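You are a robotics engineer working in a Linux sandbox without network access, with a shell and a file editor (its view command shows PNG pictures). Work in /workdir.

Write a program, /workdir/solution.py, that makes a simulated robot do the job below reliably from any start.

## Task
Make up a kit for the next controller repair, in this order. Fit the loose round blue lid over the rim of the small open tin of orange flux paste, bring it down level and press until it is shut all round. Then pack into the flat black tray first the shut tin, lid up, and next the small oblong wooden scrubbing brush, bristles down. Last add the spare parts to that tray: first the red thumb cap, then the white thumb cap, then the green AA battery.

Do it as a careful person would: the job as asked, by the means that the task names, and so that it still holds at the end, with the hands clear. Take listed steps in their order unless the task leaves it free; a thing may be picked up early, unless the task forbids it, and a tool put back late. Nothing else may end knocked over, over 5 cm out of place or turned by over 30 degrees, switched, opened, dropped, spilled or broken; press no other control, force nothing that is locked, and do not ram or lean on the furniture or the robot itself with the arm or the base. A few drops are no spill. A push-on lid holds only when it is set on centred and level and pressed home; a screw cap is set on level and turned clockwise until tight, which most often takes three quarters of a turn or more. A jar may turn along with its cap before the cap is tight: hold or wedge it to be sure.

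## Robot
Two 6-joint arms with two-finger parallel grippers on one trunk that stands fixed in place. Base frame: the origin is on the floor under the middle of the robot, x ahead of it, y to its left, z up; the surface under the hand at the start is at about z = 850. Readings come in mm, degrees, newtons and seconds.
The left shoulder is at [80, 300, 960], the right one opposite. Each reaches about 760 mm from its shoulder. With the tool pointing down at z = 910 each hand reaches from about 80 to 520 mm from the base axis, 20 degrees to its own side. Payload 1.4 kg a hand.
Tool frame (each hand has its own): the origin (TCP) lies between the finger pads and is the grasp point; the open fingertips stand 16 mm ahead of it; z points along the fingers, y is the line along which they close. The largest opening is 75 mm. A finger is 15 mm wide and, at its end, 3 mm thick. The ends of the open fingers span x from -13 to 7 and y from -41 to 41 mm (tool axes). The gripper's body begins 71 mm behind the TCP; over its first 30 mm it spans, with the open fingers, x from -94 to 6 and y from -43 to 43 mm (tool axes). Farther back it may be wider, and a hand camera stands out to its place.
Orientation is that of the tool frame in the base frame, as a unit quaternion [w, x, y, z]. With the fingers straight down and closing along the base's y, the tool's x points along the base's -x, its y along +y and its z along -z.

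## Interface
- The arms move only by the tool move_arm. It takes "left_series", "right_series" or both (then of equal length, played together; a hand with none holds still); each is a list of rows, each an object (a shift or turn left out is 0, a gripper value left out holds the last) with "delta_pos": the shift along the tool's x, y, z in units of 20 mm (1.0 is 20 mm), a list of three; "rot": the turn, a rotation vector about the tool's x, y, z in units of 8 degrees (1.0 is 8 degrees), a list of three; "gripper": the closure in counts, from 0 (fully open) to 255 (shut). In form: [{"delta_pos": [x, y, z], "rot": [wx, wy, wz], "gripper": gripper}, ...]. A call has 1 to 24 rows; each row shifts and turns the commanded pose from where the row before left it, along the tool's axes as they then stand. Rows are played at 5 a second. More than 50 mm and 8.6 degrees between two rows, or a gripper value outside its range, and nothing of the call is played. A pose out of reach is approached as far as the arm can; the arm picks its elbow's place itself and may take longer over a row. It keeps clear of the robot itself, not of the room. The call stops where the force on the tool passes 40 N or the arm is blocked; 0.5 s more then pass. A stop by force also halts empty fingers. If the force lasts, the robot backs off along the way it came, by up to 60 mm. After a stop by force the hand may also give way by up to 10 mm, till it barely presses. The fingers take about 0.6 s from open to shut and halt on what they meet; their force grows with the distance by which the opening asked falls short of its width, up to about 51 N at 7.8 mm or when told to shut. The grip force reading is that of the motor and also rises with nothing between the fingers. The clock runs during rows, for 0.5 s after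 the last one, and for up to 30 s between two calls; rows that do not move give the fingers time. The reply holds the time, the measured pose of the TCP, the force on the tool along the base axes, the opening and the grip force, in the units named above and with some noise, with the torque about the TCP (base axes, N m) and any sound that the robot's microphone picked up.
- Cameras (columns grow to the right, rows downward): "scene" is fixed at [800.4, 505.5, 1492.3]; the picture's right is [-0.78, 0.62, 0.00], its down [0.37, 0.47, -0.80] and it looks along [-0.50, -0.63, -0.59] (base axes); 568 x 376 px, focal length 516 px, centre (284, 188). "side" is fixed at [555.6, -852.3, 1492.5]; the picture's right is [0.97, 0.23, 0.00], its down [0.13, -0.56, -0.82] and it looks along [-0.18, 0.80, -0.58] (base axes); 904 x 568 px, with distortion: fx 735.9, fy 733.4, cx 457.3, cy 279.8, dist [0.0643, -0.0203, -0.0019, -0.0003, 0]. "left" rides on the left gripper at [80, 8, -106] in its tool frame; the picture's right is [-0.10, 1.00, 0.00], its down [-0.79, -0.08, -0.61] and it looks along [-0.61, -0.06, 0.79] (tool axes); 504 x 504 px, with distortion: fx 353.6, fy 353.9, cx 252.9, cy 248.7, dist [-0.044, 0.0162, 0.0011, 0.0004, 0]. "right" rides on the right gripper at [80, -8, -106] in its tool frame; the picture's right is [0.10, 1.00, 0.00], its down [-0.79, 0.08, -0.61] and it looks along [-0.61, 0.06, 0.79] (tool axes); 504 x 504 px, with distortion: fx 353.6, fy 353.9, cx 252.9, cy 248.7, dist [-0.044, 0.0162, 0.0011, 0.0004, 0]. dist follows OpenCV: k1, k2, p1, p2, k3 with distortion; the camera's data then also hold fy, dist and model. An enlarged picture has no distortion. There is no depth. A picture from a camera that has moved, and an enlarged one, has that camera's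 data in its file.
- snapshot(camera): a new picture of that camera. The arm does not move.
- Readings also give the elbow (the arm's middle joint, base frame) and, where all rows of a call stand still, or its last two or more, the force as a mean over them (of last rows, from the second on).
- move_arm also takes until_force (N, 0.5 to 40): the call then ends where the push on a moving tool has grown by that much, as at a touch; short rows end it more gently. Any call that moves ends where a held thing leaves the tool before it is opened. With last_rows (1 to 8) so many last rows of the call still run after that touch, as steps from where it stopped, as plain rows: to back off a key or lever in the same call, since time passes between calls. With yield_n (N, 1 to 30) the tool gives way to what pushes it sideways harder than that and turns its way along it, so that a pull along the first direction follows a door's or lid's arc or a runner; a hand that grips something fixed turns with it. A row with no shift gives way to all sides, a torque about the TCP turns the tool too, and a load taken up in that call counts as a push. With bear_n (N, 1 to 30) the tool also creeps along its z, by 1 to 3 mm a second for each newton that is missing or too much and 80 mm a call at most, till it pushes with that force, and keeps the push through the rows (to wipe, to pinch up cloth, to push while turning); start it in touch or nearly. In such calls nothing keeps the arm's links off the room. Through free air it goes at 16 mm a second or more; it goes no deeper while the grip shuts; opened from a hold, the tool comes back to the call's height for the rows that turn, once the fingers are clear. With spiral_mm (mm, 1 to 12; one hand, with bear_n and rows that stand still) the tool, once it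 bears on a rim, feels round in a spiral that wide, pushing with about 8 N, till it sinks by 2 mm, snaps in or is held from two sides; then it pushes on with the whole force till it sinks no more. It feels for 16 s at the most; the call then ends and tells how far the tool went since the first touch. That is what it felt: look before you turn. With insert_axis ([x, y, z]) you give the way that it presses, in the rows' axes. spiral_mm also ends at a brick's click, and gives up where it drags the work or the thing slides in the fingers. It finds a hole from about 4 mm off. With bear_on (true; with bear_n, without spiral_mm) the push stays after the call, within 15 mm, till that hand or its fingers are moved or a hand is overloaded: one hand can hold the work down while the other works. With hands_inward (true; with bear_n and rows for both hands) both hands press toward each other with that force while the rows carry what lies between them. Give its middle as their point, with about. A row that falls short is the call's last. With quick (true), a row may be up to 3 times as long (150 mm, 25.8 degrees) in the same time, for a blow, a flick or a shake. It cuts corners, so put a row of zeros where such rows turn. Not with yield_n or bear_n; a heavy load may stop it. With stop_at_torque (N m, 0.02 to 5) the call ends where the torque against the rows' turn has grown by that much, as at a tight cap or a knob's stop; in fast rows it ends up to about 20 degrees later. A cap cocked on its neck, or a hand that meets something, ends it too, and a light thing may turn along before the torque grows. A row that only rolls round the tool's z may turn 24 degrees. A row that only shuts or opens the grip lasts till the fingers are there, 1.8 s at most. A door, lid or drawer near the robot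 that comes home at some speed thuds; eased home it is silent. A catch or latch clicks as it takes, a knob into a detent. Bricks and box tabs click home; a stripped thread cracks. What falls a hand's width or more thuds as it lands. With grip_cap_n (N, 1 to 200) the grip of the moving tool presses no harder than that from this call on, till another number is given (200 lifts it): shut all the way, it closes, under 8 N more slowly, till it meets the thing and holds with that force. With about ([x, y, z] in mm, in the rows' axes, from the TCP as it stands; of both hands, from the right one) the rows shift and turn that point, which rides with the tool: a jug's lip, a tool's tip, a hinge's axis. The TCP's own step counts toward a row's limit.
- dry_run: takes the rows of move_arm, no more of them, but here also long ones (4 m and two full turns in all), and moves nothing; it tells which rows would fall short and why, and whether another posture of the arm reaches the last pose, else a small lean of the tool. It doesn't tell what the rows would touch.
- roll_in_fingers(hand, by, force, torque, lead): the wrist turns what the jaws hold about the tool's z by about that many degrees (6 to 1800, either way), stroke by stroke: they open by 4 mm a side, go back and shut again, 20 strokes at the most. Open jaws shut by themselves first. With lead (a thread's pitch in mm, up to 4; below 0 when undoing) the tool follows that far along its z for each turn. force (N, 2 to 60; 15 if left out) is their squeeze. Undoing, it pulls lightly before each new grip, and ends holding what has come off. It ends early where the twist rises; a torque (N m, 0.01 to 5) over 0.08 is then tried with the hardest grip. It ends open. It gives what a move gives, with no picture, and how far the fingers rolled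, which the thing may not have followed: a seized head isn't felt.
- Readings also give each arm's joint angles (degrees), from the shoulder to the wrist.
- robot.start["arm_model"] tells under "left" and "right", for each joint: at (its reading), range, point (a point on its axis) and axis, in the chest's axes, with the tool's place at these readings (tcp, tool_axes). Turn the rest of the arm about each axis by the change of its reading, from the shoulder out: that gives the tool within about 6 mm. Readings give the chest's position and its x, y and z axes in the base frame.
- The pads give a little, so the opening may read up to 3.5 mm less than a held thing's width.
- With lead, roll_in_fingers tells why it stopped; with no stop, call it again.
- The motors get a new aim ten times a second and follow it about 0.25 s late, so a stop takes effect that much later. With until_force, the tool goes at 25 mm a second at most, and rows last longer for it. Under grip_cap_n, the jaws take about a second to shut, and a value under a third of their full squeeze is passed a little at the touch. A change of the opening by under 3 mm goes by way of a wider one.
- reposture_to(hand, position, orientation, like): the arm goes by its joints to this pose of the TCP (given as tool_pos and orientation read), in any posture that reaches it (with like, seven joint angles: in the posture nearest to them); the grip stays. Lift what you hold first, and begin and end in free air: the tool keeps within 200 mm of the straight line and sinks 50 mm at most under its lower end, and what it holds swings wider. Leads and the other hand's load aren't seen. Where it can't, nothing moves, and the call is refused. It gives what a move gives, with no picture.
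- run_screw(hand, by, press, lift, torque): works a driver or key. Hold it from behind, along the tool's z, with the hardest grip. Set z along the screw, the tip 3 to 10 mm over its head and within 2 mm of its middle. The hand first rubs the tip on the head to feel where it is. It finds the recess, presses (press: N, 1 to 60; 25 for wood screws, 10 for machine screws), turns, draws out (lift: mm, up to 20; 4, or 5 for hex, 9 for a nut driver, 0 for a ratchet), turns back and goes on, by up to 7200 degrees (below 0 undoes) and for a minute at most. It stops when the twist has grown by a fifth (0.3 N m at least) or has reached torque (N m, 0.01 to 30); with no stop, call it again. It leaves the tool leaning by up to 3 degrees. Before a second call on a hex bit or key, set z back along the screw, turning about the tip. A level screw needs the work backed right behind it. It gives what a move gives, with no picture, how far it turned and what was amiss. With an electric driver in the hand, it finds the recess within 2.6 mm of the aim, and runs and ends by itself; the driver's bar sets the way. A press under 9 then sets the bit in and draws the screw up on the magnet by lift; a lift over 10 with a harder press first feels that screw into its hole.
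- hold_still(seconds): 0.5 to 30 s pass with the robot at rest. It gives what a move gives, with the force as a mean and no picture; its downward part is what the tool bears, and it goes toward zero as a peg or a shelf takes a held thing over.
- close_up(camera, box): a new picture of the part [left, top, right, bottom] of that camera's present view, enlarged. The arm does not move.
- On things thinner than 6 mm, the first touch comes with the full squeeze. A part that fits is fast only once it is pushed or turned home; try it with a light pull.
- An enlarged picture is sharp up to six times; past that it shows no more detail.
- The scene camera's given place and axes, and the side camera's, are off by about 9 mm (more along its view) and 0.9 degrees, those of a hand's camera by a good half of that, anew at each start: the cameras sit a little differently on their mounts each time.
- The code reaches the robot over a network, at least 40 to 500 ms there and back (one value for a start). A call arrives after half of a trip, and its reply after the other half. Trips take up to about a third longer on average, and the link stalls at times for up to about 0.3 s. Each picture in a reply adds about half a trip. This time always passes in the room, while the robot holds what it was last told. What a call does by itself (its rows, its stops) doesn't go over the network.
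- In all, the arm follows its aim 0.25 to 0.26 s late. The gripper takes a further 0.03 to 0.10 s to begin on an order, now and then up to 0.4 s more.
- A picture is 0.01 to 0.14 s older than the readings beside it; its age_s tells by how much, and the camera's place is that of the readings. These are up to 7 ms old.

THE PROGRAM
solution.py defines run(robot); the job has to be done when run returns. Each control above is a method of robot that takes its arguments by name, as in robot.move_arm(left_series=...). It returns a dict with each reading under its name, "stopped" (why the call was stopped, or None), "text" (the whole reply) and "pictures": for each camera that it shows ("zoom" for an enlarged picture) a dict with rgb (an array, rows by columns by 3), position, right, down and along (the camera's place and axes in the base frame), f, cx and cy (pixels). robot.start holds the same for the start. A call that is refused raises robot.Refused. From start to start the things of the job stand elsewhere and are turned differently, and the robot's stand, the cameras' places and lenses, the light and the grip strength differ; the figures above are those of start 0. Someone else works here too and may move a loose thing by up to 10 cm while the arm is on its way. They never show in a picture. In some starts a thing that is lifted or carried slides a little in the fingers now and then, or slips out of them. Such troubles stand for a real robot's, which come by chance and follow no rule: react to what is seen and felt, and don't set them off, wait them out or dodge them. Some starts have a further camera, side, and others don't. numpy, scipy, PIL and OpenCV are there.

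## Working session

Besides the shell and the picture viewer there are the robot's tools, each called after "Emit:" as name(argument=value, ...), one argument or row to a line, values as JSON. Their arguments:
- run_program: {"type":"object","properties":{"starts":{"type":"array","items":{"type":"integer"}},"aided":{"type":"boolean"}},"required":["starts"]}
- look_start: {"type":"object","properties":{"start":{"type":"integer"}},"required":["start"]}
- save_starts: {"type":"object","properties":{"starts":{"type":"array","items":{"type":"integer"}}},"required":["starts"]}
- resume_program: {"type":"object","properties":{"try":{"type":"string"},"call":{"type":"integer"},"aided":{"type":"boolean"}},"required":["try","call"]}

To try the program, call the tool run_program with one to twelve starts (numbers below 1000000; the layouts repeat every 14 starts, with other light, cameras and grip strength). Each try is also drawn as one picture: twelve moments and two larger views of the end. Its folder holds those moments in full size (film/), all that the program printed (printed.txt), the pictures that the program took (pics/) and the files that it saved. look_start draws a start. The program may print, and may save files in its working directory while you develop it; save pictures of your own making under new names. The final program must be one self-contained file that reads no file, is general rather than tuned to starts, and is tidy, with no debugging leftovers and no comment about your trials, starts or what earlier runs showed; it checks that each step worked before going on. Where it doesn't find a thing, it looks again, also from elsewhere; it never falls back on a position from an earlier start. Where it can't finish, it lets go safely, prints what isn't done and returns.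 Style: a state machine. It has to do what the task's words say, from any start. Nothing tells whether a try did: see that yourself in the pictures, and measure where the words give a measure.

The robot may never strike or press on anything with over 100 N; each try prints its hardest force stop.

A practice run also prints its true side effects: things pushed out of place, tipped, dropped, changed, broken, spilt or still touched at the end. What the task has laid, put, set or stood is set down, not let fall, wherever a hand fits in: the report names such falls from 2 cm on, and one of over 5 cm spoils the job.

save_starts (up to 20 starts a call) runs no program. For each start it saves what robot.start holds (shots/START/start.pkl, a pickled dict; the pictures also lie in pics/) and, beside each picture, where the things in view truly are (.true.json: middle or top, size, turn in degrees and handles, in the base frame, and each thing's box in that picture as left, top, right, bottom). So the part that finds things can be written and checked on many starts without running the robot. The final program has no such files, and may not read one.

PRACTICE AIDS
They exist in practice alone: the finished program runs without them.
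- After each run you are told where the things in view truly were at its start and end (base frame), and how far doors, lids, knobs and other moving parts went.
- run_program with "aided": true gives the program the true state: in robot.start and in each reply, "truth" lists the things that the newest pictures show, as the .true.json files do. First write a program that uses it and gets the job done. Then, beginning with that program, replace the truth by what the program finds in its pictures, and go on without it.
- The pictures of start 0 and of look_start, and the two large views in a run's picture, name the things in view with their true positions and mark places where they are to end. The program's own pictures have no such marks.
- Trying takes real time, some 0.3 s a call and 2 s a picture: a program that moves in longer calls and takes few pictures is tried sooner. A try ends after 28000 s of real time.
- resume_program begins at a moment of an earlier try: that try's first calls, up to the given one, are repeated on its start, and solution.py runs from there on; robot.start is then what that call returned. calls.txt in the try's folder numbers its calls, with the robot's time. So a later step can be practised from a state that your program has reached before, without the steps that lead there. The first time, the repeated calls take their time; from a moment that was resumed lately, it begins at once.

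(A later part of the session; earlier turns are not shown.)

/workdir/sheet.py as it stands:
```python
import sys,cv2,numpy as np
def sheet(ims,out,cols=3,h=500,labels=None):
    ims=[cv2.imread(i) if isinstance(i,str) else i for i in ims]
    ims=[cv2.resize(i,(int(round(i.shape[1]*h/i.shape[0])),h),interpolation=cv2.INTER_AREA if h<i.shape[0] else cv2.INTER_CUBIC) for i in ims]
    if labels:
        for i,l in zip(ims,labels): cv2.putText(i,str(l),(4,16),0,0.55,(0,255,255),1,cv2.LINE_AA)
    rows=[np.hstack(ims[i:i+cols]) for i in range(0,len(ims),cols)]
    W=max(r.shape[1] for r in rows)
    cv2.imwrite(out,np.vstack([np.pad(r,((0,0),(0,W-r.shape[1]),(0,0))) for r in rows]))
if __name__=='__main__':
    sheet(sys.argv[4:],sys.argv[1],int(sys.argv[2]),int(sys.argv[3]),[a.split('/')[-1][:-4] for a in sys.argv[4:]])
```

Emit:
run_program(
  starts=[52,53,54,55,56,57,58,59,60,61,62,63],
)

```text
start 52: the program ran to its end; ended at 543 s after 276 calls; force stops 0; side effects: none; picture: runs/028_start52/film.png
truly, at the start (base frame, mm): flux tin middle [425.0, -255.0, 859.0], turned 40.0 degrees; board tray top [618.0, -70.0, 852.0], turned -61.0 degrees; board brush middle [673.0, -261.0, 867.0], turned -160.0 degrees; spare thumb cap middle [527.0, 186.0, 859.0], turned -53.0 degrees; spare thumb cap middle [341.0, 171.0, 859.0], turned 120.0 degrees; aa battery middle [336.0, 126.0, 857.0], turned 163.0 degrees; sponge middle [600.0, 220.0, 866.0]; flux tin lid middle [420.0, -110.0, 854.0], turned -90.0 degrees; rubber stamp middle [615.0, 385.0, 889.0], turned -90.0 degrees; repair ticket middle [587.0, 500.0, 850.0], turned -90.0 degrees; insulating tape middle [420.0, -40.0, 859.0], turned -90.0 degrees; new joystick module middle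 [696.0, 210.0, 863.0], turned -90.0 degrees; scrap tray middle [720.0, 300.0, 867.0], turned -90.0 degrees; worn joystick module middle [723.0, 283.0, 863.0], turned -50.0 degrees; new joystick module middle [696.0, 172.0, 863.0], turned -90.0 degrees; worn joystick module middle [723.0, 322.0, 863.0], turned -90.0 degrees
truly, at the end (base frame, mm): flux tin middle [554.0, -63.0, 861.0], turned 62.0 degrees; board tray top [618.0, -70.0, 852.0], turned -61.0 degrees; board brush middle [647.0, -60.0, 869.0], turned -157.0 degrees; spare thumb cap middle [617.0, -13.0, 861.0], turned -64.0 degrees; spare thumb cap middle [587.0, -143.0, 861.0], turned 76.0 degrees; aa battery middle [647.0, -114.0, 859.0], turned -149.0 degrees; repair ticket middle [587.0, 500.0, 850.0], turned -90.0 degrees; rubber stamp middle [615.0, 385.0, 889.0], turned -90.0 degrees; ink pad middle [700.0, 495.0, 858.0], turned -90.0 degrees; tweezers middle [641.0, -618.0, 853.0], turned -90.0 degrees; tweezers leg middle [646.0, -620.0, 853.0], turned to -0.0 degrees (shut 0.0, open 4.0); sponge middle [600.0, 220.0, 866.0]; pry tool middle [666.0, -605.0, 852.0], turned -94.0 degrees
truly, parts that move: flux remover spray trigger turns from 0 (shut) to 20 (open) degrees: -0 at the start, -0 to -0 on the way, -0 at the end; battery charger right release latch turns from 0 (shut) to 12 (open) degrees: -0 at the start, -0 to -0 on the way, -0 at the end; ultrasonic cleaner start button slides from 0 (shut) to 2 (open) mm: -0 at the start, -0 to -0 on the way, -0 at the end; tweezers leg turns from 0 (shut) to 4 (open) degrees: -0 at the start, -0 to -0 on the way, -0 at the end
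The kit is made up.

start 53: the program ran to its end; ended at 520 s after 253 calls; force stops 0; side effects: none; picture: runs/028_start53/film.png
truly, at the start (base frame, mm): flux tin middle [453.0, -259.0, 859.0], turned -123.0 degrees; board tray top [620.0, -20.0, 852.0], turned -90.0 degrees; board brush middle [582.0, -185.0, 867.0], turned -32.0 degrees; spare thumb cap middle [554.0, 120.0, 859.0], turned 86.0 degrees; spare thumb cap middle [362.0, 101.0, 859.0], turned 11.0 degrees; aa battery middle [389.0, -19.0, 857.0], turned 134.0 degrees; flux tin lid middle [470.0, -160.0, 854.0], turned -90.0 degrees; insulating tape middle [470.0, -90.0, 859.0], turned -90.0 degrees; rubber stamp middle [665.0, 335.0, 889.0], turned -90.0 degrees; sponge middle [650.0, 170.0, 866.0]; repair ticket middle [637.0, 450.0, 850.0], turned -90.0 degrees; board tray middle [620.0, -20.0, 856.0], turned -90.0 degrees; ink pad middle [750.0, 445.0, 858.0], turned -90.0 degrees; new joystick module middle [746.0, 160.0, 863.0], turned -90.0 degrees; scrap tray middle [770.0, 250.0, 867.0], turned -90.0 degrees; worn joystick module middle [773.0, 272.0, 863.0], turned -90.0 degrees
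truly, at the end (base frame, mm): flux tin middle [575.0, -30.0, 861.0], turned -102.0 degrees; board tray top [620.0, -20.0, 852.0], turned -90.0 degrees; board brush middle [651.0, -59.0, 869.0], turned 21.0 degrees; spare thumb cap middle [555.0, 26.0, 861.0], turned 63.0 degrees; spare thumb cap middle [558.0, -78.0, 861.0], turned 11.0 degrees; aa battery middle [628.0, 38.0, 859.0], turned 155.0 degrees; repair ticket middle [637.0, 450.0, 850.0], turned -90.0 degrees; rubber stamp middle [665.0, 335.0, 889.0], turned -90.0 degrees; ink pad middle [750.0, 445.0, 858.0], turned -90.0 degrees; insulating tape middle [470.0, -90.0, 859.0], turned -90.0 degrees
truly, parts that move: flux remover spray trigger turns from 0 (shut) to 20 (open) degrees: -0 at the start, -0 to -0 on the way, -0 at the end
The kit is made up.

start 54: the program ran to its end; ended at 394 s after 247 calls; force stops 0; side effects: none; picture: runs/028_start54/film.png
truly, at the start (base frame, mm): flux tin middle [495.0, -203.0, 859.0], turned -27.0 degrees; board tray top [640.0, -2.0, 852.0], turned 85.0 degrees; board brush middle [687.0, -161.0, 867.0], turned -163.0 degrees; spare thumb cap middle [569.0, 208.0, 859.0], turned 171.0 degrees; spare thumb cap middle [391.0, 55.0, 859.0], turned -154.0 degrees; aa battery middle [372.0, 179.0, 857.0], turned 143.0 degrees; flux tin lid middle [470.0, -110.0, 854.0], turned -90.0 degrees; sponge middle [650.0, 220.0, 866.0]; insulating tape middle [470.0, -40.0, 859.0], turned -90.0 degrees; rubber stamp middle [665.0, 385.0, 889.0], turned -90.0 degrees; repair ticket middle [637.0, 500.0, 850.0], turned -90.0 degrees; new joystick module middle [746.0, 210.0, 863.0], turned -90.0 degrees; scrap tray middle [770.0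, 300.0, 867.0], turned -90.0 degrees; new joystick module middle [746.0, 172.0, 863.0], turned -90.0 degrees; worn joystick module middle [773.0, 283.0, 863.0], turned -50.0 degrees; worn joystick module middle [773.0, 322.0, 863.0], turned -90.0 degrees
truly, at the end (base frame, mm): flux tin middle [599.0, 12.0, 861.0], turned -12.0 degrees; board tray top [642.0, 0.0, 852.0], turned 84.0 degrees; board brush middle [649.0, -38.0, 869.0], turned -159.0 degrees; spare thumb cap middle [657.0, 9.0, 861.0], turned 170.0 degrees; spare thumb cap middle [577.0, -55.0, 861.0], turned -160.0 degrees; aa battery middle [651.0, 51.0, 859.0], turned 173.0 degrees; repair ticket middle [637.0, 500.0, 850.0], turned -90.0 degrees; rubber stamp middle [665.0, 385.0, 889.0], turned -90.0 degrees; tweezers middle [691.0, -618.0, 853.0], turned -90.0 degrees; tweezers leg middle [696.0, -620.0, 853.0], turned to -0.0 degrees (shut 0.0, open 4.0)
truly, parts that move: tweezers leg turns from 0 (shut) to 4 (open) degrees: -0 at the start, -0 to -0 on the way, -0 at the end; flux remover spray trigger turns from 0 (shut) to 20 (open) degrees: -0 at the start, -0 to -0 on the way, -0 at the end; ultrasonic cleaner start button slides from 0 (shut) to 2 (open) mm: -0 at the start, -0 to -0 on the way, -0 at the end
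The kit is made up.

start 55: the program ran to its end; ended at 475 s after 259 calls; force stops 0; side effects: none; picture: runs/028_start55/film.png
truly, at the start (base frame, mm): flux tin middle [453.0, -303.0, 859.0], turned -139.0 degrees; board tray top [620.0, -20.0, 852.0], turned -90.0 degrees; board brush middle [744.0, -189.0, 867.0], turned 10.0 degrees; spare thumb cap middle [560.0, 186.0, 859.0], turned -152.0 degrees; spare thumb cap middle [416.0, 121.0, 859.0], turned 100.0 degrees; aa battery middle [354.0, 115.0, 857.0], turned -71.0 degrees; rubber stamp middle [665.0, 335.0, 889.0], turned -90.0 degrees; sponge middle [650.0, 170.0, 866.0]; repair ticket middle [637.0, 450.0, 850.0], turned -90.0 degrees; ink pad middle [750.0, 445.0, 858.0], turned -90.0 degrees; new joystick module middle [746.0, 160.0, 863.0], turned -90.0 degrees; scrap tray middle [770.0, 250.0, 867.0], turned -90.0 degrees; worn joystick module middle [773.0, 272.0, 863.0], turned -90.0 degrees; tweezers middle [691.0, -668.0, 853.0], turned -90.0 degrees; board tray middle [620.0, -20.0, 856.0], turned -90.0 degrees; new joystick module middle [746.0, 122.0, 863.0], turned -90.0 degrees
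truly, at the end (base frame, mm): flux tin middle [577.0, -31.0, 861.0], turned -112.0 degrees; board tray top [620.0, -20.0, 852.0], turned -90.0 degrees; board brush middle [656.0, -43.0, 869.0], turned 53.0 degrees; spare thumb cap middle [556.0, 25.0, 861.0], turned -167.0 degrees; spare thumb cap middle [559.0, -88.0, 861.0], turned 118.0 degrees; aa battery middle [602.0, 27.0, 859.0], turned -26.0 degrees; repair ticket middle [637.0, 450.0, 850.0], turned -90.0 degrees; rubber stamp middle [665.0, 335.0, 889.0], turned -90.0 degrees; insulating tape middle [470.0, -90.0, 859.0], turned -90.0 degrees; tweezers middle [691.0, -668.0, 853.0], turned -90.0 degrees
truly, parts that move: tweezers leg turns from 0 (shut) to 4 (open) degrees: -0 at the start, -0 to -0 on the way, -0 at the end; flux remover spray trigger turns from 0 (shut) to 20 (open) degrees: -0 at the start, -0 to -0 on the way, -0 at the end; ultrasonic cleaner start button slides from 0 (shut) to 2 (open) mm: -0 at the start, -0 to -0 on the way, -0 at the end
The kit is made up.

start 56: the program ran to its end; ended at 403 s after 244 calls; force stops 0; side effects: none; picture: runs/028_start56/film.png
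truly, at the start (base frame, mm): flux tin middle [450.0, -295.0, 859.0], turned -56.0 degrees; board tray top [570.0, -20.0, 852.0], turned -90.0 degrees; board brush middle [559.0, -334.0, 867.0], turned 6.0 degrees; spare thumb cap middle [464.0, 147.0, 859.0], turned -167.0 degrees; spare thumb cap middle [382.0, 129.0, 859.0], turned -121.0 degrees; aa battery middle [308.0, 100.0, 857.0], turned -125.0 degrees; flux tin lid middle [420.0, -160.0, 854.0], turned -90.0 degrees; insulating tape middle [420.0, -90.0, 859.0], turned -90.0 degrees; rubber stamp middle [615.0, 335.0, 889.0], turned -90.0 degrees; sponge middle [600.0, 170.0, 866.0]; repair ticket middle [587.0, 450.0, 850.0], turned -90.0 degrees; ink pad middle [700.0, 445.0, 858.0], turned -90.0 degrees; scrap tray middle [720.0, 250.0, 867.0], turned -90.0 degrees; worn joystick module middle [723.0, 272.0, 863.0], turned -90.0 degrees; board tray middle [570.0, -20.0, 856.0], turned -90.0 degrees; new joystick module middle [696.0, 160.0, 863.0], turned -90.0 degrees
truly, at the end (base frame, mm): flux tin middle [519.0, -17.0, 861.0], turned -24.0 degrees; board tray top [570.0, -20.0, 852.0], turned -90.0 degrees; board brush middle [589.0, -54.0, 869.0], turned 25.0 degrees; spare thumb cap middle [514.0, 46.0, 861.0], turned 139.0 degrees; spare thumb cap middle [504.0, -78.0, 861.0], turned -135.0 degrees; aa battery middle [578.0, 39.0, 859.0], turned -147.0 degrees; repair ticket middle [587.0, 450.0, 850.0], turned -90.0 degrees; rubber stamp middle [615.0, 335.0, 889.0], turned -90.0 degrees; ink pad middle [700.0, 445.0, 858.0], turned -90.0 degrees; tweezers middle [641.0, -668.0, 853.0], turned -90.0 degrees; tweezers leg middle [646.0, -670.0, 853.0], turned to -0.0 degrees (shut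 0.0, open 4.0); pry tool middle [666.0, -655.0, 852.0], turned -94.0 degrees; insulating tape middle [420.0, -90.0, 859.0], turned -90.0 degrees; sponge middle [600.0, 170.0, 866.0]
truly, parts that move: tweezers leg turns from 0 (shut) to 4 (open) degrees: -0 at the start, -0 to -0 on the way, -0 at the end; flux remover spray trigger turns from 0 (shut) to 20 (open) degrees: -0 at the start, -0 to -0 on the way, -0 at the end
The kit is made up.

start 57: the program ran to its end; ended at 463 s after 240 calls; force stops 0; side effects: none; picture: runs/028_start57/film.png
truly, at the start (base frame, mm): flux tin middle [519.0, -337.0, 859.0], turned -62.0 degrees; board tray top [620.0, -70.0, 852.0], turned -90.0 degrees; board brush middle [690.0, -353.0, 867.0], turned -41.0 degrees; spare thumb cap middle [512.0, 68.0, 859.0], turned -49.0 degrees; spare thumb cap middle [450.0, 26.0, 859.0], turned 134.0 degrees; aa battery middle [352.0, -54.0, 857.0], turned -126.0 degrees; repair ticket middle [637.0, 400.0, 850.0], turned -90.0 degrees; rubber stamp middle [665.0, 285.0, 889.0], turned -90.0 degrees; sponge middle [650.0, 120.0, 866.0]; ink pad middle [750.0, 395.0, 858.0], turned -90.0 degrees; worn joystick module middle [773.0, 222.0, 863.0], turned -90.0 degrees; scrap tray middle [770.0, 200.0, 867.0], turned -90.0 degrees; worn joystick module middle [773.0, 183.0, 863.0], turned -50.0 degrees; new joystick module middle [746.0, 110.0, 863.0], turned -90.0 degrees; flux tin lid middle [470.0, -210.0, 854.0], turned -90.0 degrees; new joystick module middle [746.0, 72.0, 863.0], turned -90.0 degrees
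truly, at the end (base frame, mm): flux tin middle [571.0, -88.0, 861.0], turned -36.0 degrees; board tray top [620.0, -70.0, 852.0], turned -90.0 degrees; board brush middle [632.0, -24.0, 869.0], turned 11.0 degrees; spare thumb cap middle [622.0, -79.0, 861.0], turned -68.0 degrees; spare thumb cap middle [550.0, -22.0, 861.0], turned 107.0 degrees; aa battery middle [645.0, -120.0, 859.0], turned -163.0 degrees; repair ticket middle [637.0, 400.0, 850.0], turned -90.0 degrees; insulating tape middle [470.0, -140.0, 859.0], turned -90.0 degrees; rubber stamp middle [665.0, 285.0, 889.0], turned -90.0 degrees
truly, parts that move: tweezers leg turns from 0 (shut) to 4 (open) degrees: -0 at the start, -0 to -0 on the way, -0 at the end; flux remover spray trigger turns from 0 (shut) to 20 (open) degrees: -0 at the start, -0 to -0 on the way, -0 at the end; battery charger right release latch turns from 0 (shut) to 12 (open) degrees: -0 at the start, -0 to -0 on the way, -0 at the end; ultrasonic cleaner start button slides from 0 (shut) to 2 (open) mm: -0 at the start, -0 to -0 on the way, -0 at the end
The kit is made up.

start 58: the program ran to its end; ended at 425 s after 261 calls; force stops 0; side effects: none; picture: runs/028_start58/film.png
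truly, at the start (base frame, mm): flux tin middle [454.0, -277.0, 859.0], turned -33.0 degrees; board tray top [570.0, 30.0, 852.0], turned -90.0 degrees; board brush middle [555.0, -193.0, 867.0], turned 11.0 degrees; spare thumb cap middle [458.0, 177.0, 859.0], turned 23.0 degrees; spare thumb cap middle [309.0, 148.0, 859.0], turned -167.0 degrees; aa battery middle [359.0, 50.0, 857.0], turned 176.0 degrees; sponge middle [600.0, 220.0, 866.0]; rubber stamp middle [615.0, 385.0, 889.0], turned -90.0 degrees; repair ticket middle [587.0, 500.0, 850.0], turned -90.0 degrees; new joystick module middle [696.0, 210.0, 863.0], turned -90.0 degrees; board tray middle [570.0, 30.0, 856.0], turned -90.0 degrees; tweezers middle [641.0, -618.0, 853.0], turned -90.0 degrees; scrap tray middle [720.0, 300.0, 867.0], turned -90.0 degrees; new joystick module middle [696.0, 172.0, 863.0], turned -90.0 degrees; worn joystick module middle [723.0, 283.0, 863.0], turned -50.0 degrees; worn joystick module middle [723.0, 322.0, 863.0], turned -90.0 degrees
truly, at the end (base frame, mm): flux tin middle [528.0, 39.0, 861.0], turned 1.0 degrees; board tray top [570.0, 30.0, 852.0], turned -90.0 degrees; board brush middle [589.0, -9.0, 869.0], turned 13.0 degrees; spare thumb cap middle [507.0, 86.0, 861.0], turned -20.0 degrees; spare thumb cap middle [506.0, -28.0, 861.0], turned -174.0 degrees; aa battery middle [596.0, 81.0, 859.0], turned 157.0 degrees; repair ticket middle [587.0, 500.0, 850.0], turned -90.0 degrees; rubber stamp middle [615.0, 385.0, 889.0], turned -90.0 degrees; tweezers middle [641.0, -618.0, 853.0], turned -90.0 degrees; ink pad middle [700.0, 495.0, 858.0], turned -90.0 degrees; tweezers leg middle [646.0, -620.0, 853.0], turned to -0.0 degrees (shut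 0.0, open 4.0); sponge middle [600.0, 220.0, 866.0]; pry tool middle [666.0, -605.0, 852.0], turned -94.0 degrees
truly, parts that move: tweezers leg turns from 0 (shut) to 4 (open) degrees: -0 at the start, -0 to -0 on the way, -0 at the end; flux remover spray trigger turns from 0 (shut) to 20 (open) degrees: -0 at the start, -0 to -0 on the way, -0 at the end
The kit is made up.

start 59: the program ran to its end; ended at 394 s after 241 calls; force stops 0; side effects: none; picture: runs/028_start59/film.png
truly, at the start (base frame, mm): flux tin middle [512.0, -178.0, 859.0], turned 131.0 degrees; board tray top [570.0, -20.0, 852.0], turned -90.0 degrees; board brush middle [510.0, -286.0, 867.0], turned 7.0 degrees; spare thumb cap middle [458.0, 118.0, 859.0], turned -40.0 degrees; spare thumb cap middle [368.0, 77.0, 859.0], turned 70.0 degrees; aa battery middle [371.0, 19.0, 857.0], turned -139.0 degrees; flux tin lid middle [420.0, -160.0, 854.0], turned -90.0 degrees; insulating tape middle [420.0, -90.0, 859.0], turned -90.0 degrees; rubber stamp middle [615.0, 335.0, 889.0], turned -90.0 degrees; sponge middle [600.0, 170.0, 866.0]; repair ticket middle [587.0, 450.0, 850.0], turned -90.0 degrees; ink pad middle [700.0, 445.0, 858.0], turned -90.0 degrees; scrap tray middle [720.0, 250.0, 867.0], turned -90.0 degrees; worn joystick module middle [723.0, 272.0, 863.0], turned -90.0 degrees; new joystick module middle [696.0, 160.0, 863.0], turned -90.0 degrees; board tray middle [570.0, -20.0, 856.0], turned -90.0 degrees
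truly, at the end (base frame, mm): flux tin middle [523.0, -54.0, 861.0], turned 147.0 degrees; board tray top [570.0, -20.0, 852.0], turned -90.0 degrees; board brush middle [610.0, -52.0, 869.0], turned 38.0 degrees; spare thumb cap middle [517.0, 25.0, 861.0], turned -45.0 degrees; spare thumb cap middle [560.0, 28.0, 861.0], turned 76.0 degrees; aa battery middle [588.0, -6.0, 859.0], turned -151.0 degrees; repair ticket middle [587.0, 450.0, 850.0], turned -90.0 degrees; rubber stamp middle [615.0, 335.0, 889.0], turned -90.0 degrees; ink pad middle [700.0, 445.0, 858.0], turned -90.0 degrees; tweezers middle [641.0, -668.0, 853.0], turned -90.0 degrees; tweezers leg middle [646.0, -670.0, 853.0], turned to -0.0 degrees (shut 0.0, open 4.0); insulating tape middle [420.0, -90.0, 859.0], turned -90.0 degrees; pry tool middle [666.0, -655.0, 852.0], turned -94.0 degrees; sponge middle [600.0, 170.0, 866.0]
truly, parts that move: flux remover spray trigger turns from 0 (shut) to 20 (open) degrees: -0 at the start, -0 to -0 on the way, -0 at the end; ultrasonic cleaner start button slides from 0 (shut) to 2 (open) mm: -0 at the start, -0 to -0 on the way, -0 at the end; tweezers leg turns from 0 (shut) to 4 (open) degrees: -0 at the start, -0 to -0 on the way, -0 at the end
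The kit is made up.

start 60: the program ran to its end; ended at 439 s after 255 calls; force stops 0; side effects: none; picture: runs/028_start60/film.png
truly, at the start (base frame, mm): flux tin middle [477.0, -274.0, 859.0], turned 25.0 degrees; board tray top [620.0, -20.0, 852.0], turned -90.0 degrees; board brush middle [659.0, -245.0, 867.0], turned 143.0 degrees; spare thumb cap middle [494.0, 144.0, 859.0], turned -91.0 degrees; spare thumb cap middle [438.0, 111.0, 859.0], turned 124.0 degrees; aa battery middle [393.0, 39.0, 857.0], turned -154.0 degrees; rubber stamp middle [665.0, 335.0, 889.0], turned -90.0 degrees; sponge middle [650.0, 170.0, 866.0]; repair ticket middle [637.0, 450.0, 850.0], turned -90.0 degrees; ink pad middle [750.0, 445.0, 858.0], turned -90.0 degrees; new joystick module middle [746.0, 160.0, 863.0], turned -90.0 degrees; scrap tray middle [770.0, 250.0, 867.0], turned -90.0 degrees; worn joystick module middle [773.0, 272.0, 863.0], turned -90.0 degrees; worn joystick module middle [773.0, 233.0, 863.0], turned -50.0 degrees; board tray middle [620.0, -20.0, 856.0], turned -90.0 degrees; new joystick module middle [746.0, 122.0, 863.0], turned -90.0 degrees
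truly, at the end (base frame, mm): flux tin middle [574.0, -32.0, 861.0], turned 51.0 degrees; board tray top [620.0, -22.0, 852.0], turned -90.0 degrees; board brush middle [651.0, -60.0, 869.0], turned -159.0 degrees; spare thumb cap middle [557.0, 24.0, 861.0], turned -99.0 degrees; spare thumb cap middle [549.0, -81.0, 861.0], turned 132.0 degrees; aa battery middle [617.0, 27.0, 859.0], turned 154.0 degrees; repair ticket middle [637.0, 450.0, 850.0], turned -90.0 degrees; rubber stamp middle [665.0, 335.0, 889.0], turned -90.0 degrees; insulating tape middle [470.0, -90.0, 859.0], turned -90.0 degrees
truly, parts that move: tweezers leg turns from 0 (shut) to 4 (open) degrees: -0 at the start, -0 to -0 on the way, -0 at the end; flux remover spray trigger turns from 0 (shut) to 20 (open) degrees: -0 at the start, -0 to -0 on the way, -0 at the end; ultrasonic cleaner start button slides from 0 (shut) to 2 (open) mm: -0 at the start, -0 to -0 on the way, -0 at the end
The kit is made up.

start 61: the program ran to its end; ended at 478 s after 258 calls; force stops 0; side effects: none; picture: runs/028_start61/film.png
truly, at the start (base frame, mm): flux tin middle [541.0, -320.0, 859.0], turned 152.0 degrees; board tray top [610.0, -3.0, 852.0], turned 2.0 degrees; board brush middle [697.0, -262.0, 867.0], turned 19.0 degrees; spare thumb cap middle [562.0, 125.0, 859.0], turned -149.0 degrees; spare thumb cap middle [450.0, 86.0, 859.0], turned -87.0 degrees; aa battery middle [474.0, -3.0, 857.0], turned 144.0 degrees; rubber stamp middle [665.0, 335.0, 889.0], turned -90.0 degrees; repair ticket middle [637.0, 450.0, 850.0], turned -90.0 degrees; sponge middle [650.0, 170.0, 866.0]; ink pad middle [750.0, 445.0, 858.0], turned -90.0 degrees; board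 tray middle [610.0, -3.0, 856.0], turned 2.0 degrees; scrap tray middle [770.0, 250.0, 867.0], turned -90.0 degrees; worn joystick module middle [773.0, 272.0, 863.0], turned -90.0 degrees; new joystick module middle [746.0, 160.0, 863.0], turned -90.0 degrees; new joystick module middle [746.0, 122.0, 863.0], turned -90.0 degrees; tweezers middle [691.0, -668.0, 853.0], turned -90.0 degrees
truly, at the end (base frame, mm): flux tin middle [570.0, -9.0, 861.0], turned -172.0 degrees; board tray top [610.0, -4.0, 852.0], turned 2.0 degrees; board brush middle [639.0, -48.0, 869.0], turned 24.0 degrees; spare thumb cap middle [560.0, 56.0, 861.0], turned -156.0 degrees; spare thumb cap middle [556.0, -67.0, 861.0], turned -93.0 degrees; aa battery middle [622.0, 50.0, 859.0], turned 156.0 degrees; repair ticket middle [637.0, 450.0, 850.0], turned -90.0 degrees; rubber stamp middle [665.0, 335.0, 889.0], turned -90.0 degrees; insulating tape middle [470.0, -90.0, 859.0], turned -90.0 degrees; tweezers middle [691.0, -668.0, 853.0], turned -90.0 degrees; ink pad middle [750.0, 445.0, 858.0], turned -90.0 degrees; tweezers leg middle [696.0, -670.0, 853.0], turned to -0.0 degrees (shut 0.0, open 4.0)
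truly, parts that move: tweezers leg turns from 0 (shut) to 4 (open) degrees: -0 at the start, -0 to -0 on the way, -0 at the end; flux remover spray trigger turns from 0 (shut) to 20 (open) degrees: -0 at the start, -0 to -0 on the way, -0 at the end
The kit is made up.

start 62: the program ran to its end; ended at 435 s after 257 calls; force stops 0; side effects: none; picture: runs/028_start62/film.png
truly, at the start (base frame, mm): flux tin middle [514.0, -219.0, 859.0], turned -99.0 degrees; board tray top [562.0, 18.0, 852.0], turned 1.0 degrees; board brush middle [696.0, -133.0, 867.0], turned -23.0 degrees; spare thumb cap middle [465.0, 186.0, 859.0], turned 24.0 degrees; spare thumb cap middle [392.0, 154.0, 859.0], turned 153.0 degrees; aa battery middle [322.0, 61.0, 857.0], turned -56.0 degrees; flux tin lid middle [420.0, -110.0, 854.0], turned -90.0 degrees; sponge middle [600.0, 220.0, 866.0]; rubber stamp middle [615.0, 385.0, 889.0], turned -90.0 degrees; insulating tape middle [420.0, -40.0, 859.0], turned -90.0 degrees; repair ticket middle [587.0, 500.0, 850.0], turned -90.0 degrees; new joystick module middle [696.0, 210.0, 863.0], turned -90.0 degrees; scrap tray middle [720.0, 300.0, 867.0], turned -90.0 degrees; new joystick module middle [696.0, 172.0, 863.0], turned -90.0 degrees; worn joystick module middle [723.0, 283.0, 863.0], turned -50.0 degrees; worn joystick module middle [723.0, 322.0, 863.0], turned -90.0 degrees
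truly, at the end (base frame, mm): flux tin middle [525.0, -28.0, 861.0], turned -64.0 degrees; board tray top [562.0, 18.0, 852.0], turned 1.0 degrees; board brush middle [596.0, 32.0, 869.0], turned 47.0 degrees; spare thumb cap middle [504.0, 67.0, 861.0], turned 8.0 degrees; spare thumb cap middle [515.0, 27.0, 861.0], turned 119.0 degrees; aa battery middle [548.0, 77.0, 859.0], turned -40.0 degrees; repair ticket middle [587.0, 500.0, 850.0], turned -90.0 degrees; rubber stamp middle [615.0, 385.0, 889.0], turned -90.0 degrees; tweezers middle [641.0, -618.0, 853.0], turned -90.0 degrees; tweezers leg middle [646.0, -620.0, 853.0], turned to -0.0 degrees (shut 0.0, open 4.0); pry tool middle [666.0, -605.0, 852.0], turned -94.0 degrees; ink pad middle [700.0, 495.0, 858.0], turned -90.0 degrees; sponge middle [600.0, 220.0, 866.0]
truly, parts that move: tweezers leg turns from 0 (shut) to 4 (open) degrees: -0 at the start, -0 to -0 on the way, -0 at the end; flux remover spray trigger turns from 0 (shut) to 20 (open) degrees: -0 at the start, -0 to -0 on the way, -0 at the end; ultrasonic cleaner start button slides from 0 (shut) to 2 (open) mm: -0 at the start, -0 to -0 on the way, -0 at the end; battery charger left release latch turns from 0 (shut) to 12 (open) degrees: -0 at the start, -0 to -0 on the way, -0 at the end
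The kit is made up.

start 63: the program ran to its end; ended at 410 s after 254 calls; force stops 0; side effects: none; picture: runs/028_start63/film.png
truly, at the start (base frame, mm): flux tin middle [458.0, -204.0, 859.0], turned 44.0 degrees; board tray top [620.0, 30.0, 852.0], turned -90.0 degrees; board brush middle [561.0, -241.0, 867.0], turned 91.0 degrees; spare thumb cap middle [483.0, 181.0, 859.0], turned 72.0 degrees; spare thumb cap middle [399.0, 106.0, 859.0], turned -49.0 degrees; aa battery middle [466.0, 100.0, 857.0], turned -146.0 degrees; flux tin lid middle [470.0, -110.0, 854.0], turned -90.0 degrees; sponge middle [650.0, 220.0, 866.0]; insulating tape middle [470.0, -40.0, 859.0], turned -90.0 degrees; rubber stamp middle [665.0, 385.0, 889.0], turned -90.0 degrees; repair ticket middle [637.0, 500.0, 850.0], turned -90.0 degrees; board tray middle [620.0, 30.0, 856.0], turned -90.0 degrees; new joystick module middle [746.0, 210.0, 863.0], turned -90.0 degrees; new joystick module middle [746.0, 172.0, 863.0], turned -90.0 degrees; scrap tray middle [770.0, 300.0, 867.0], turned -90.0 degrees; worn joystick module middle [773.0, 283.0, 863.0], turned -50.0 degrees
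truly, at the end (base frame, mm): flux tin middle [577.0, 20.0, 861.0], turned 65.0 degrees; board tray top [621.0, 31.0, 852.0], turned -90.0 degrees; board brush middle [642.0, -5.0, 869.0], turned 41.0 degrees; spare thumb cap middle [557.0, 77.0, 861.0], turned 47.0 degrees; spare thumb cap middle [600.0, 89.0, 861.0], turned -57.0 degrees; aa battery middle [661.0, 76.0, 859.0], turned 158.0 degrees; repair ticket middle [637.0, 500.0, 850.0], turned -90.0 degrees; rubber stamp middle [665.0, 385.0, 889.0], turned -90.0 degrees; tweezers middle [691.0, -618.0, 853.0], turned -90.0 degrees; tweezers leg middle [696.0, -620.0, 853.0], turned to -0.0 degrees (shut 0.0, open 4.0); ink pad middle [750.0, 495.0, 858.0], turned -90.0 degrees
truly, parts that move: flux remover spray trigger turns from 0 (shut) to 20 (open) degrees: -0 at the start, -0 to -0 on the way, -0 at the end; tweezers leg turns from 0 (shut) to 4 (open) degrees: -0 at the start, -0 to -0 on the way, -0 at the end
The kit is made up.
```

```bash
cd /workdir && cat > ends.py <<'E'
import sys,glob,os,cv2
from sheet import sheet
ims=[];lab=[]
for d in sorted(glob.glob(f'runs/{sys.argv[1]}_*'),key=lambda d:int(d.split('start')[1])):
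    F=sorted(glob.glob(d+'/pics/*_zoom.png'),key=lambda f:int(os.path.basename(f).split('_')[0]))
    for f in F[-2:]: ims.append(cv2.imread(f)[::-1,::-1].copy()); lab.append(d.split('start')[1])
sheet(ims,'v/a.png',8,200,lab)
E
python3 ends.py 028; head -c 600 runs/028_start52/calls.txt; grep -ci "snap \|snaps\|click" runs/028_start5*/calls.txt | tr '\n' ' '; ls runs/028_start52/film
```

```text
1 2.0 s move_arm
2 5.5 s move_arm
3 7.6 s move_arm
4 11.1 s move_arm
5 11.5 s snapshot
6 12.0 s snapshot
7 19.6 s move_arm
8 23.3 s move_arm
9 25.0 s move_arm
10 26.7 s move_arm
11 27.1 s snapshot
12 32.4 s move_arm
13 32.7 s snapshot
14 33.6 s close_up
15 36.8 s move_arm
16 37.1 s snapshot
17 38.1 s close_up
18 41.6 s move_arm
19 43.5 s move_arm
20 43.9 s snapshot
21 44.8 s close_up
22 47.5 s move_arm
23 47.9 s snapshot
24 48.8 s close_up
25 50.5 s move_arm
26 52.4 s move_arm
27 54.3 s move_arm
28 56.7 s move_arm
29 57.1 s close_up
30 59.6 s move_arm
31 61.2 s move_arm
32 61.6 s close_up
33 6runs/028_start52/calls.txt:37 runs/028_start53/calls.txt:35 runs/028_start54/calls.txt:34 runs/028_start55/calls.txt:34 runs/028_start56/calls.txt:33 runs/028_start57/calls.txt:33 runs/028_start58/calls.txt:37 runs/028_start59/calls.txt:34 00_0s.png
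01_20s.png
02_44s.png
03_72s.png
04_98s.png
05_130s.png
06_169s.png
07_213s.png
08_270s.png
09_359s.png
10_448s.png
11_543s.png
```

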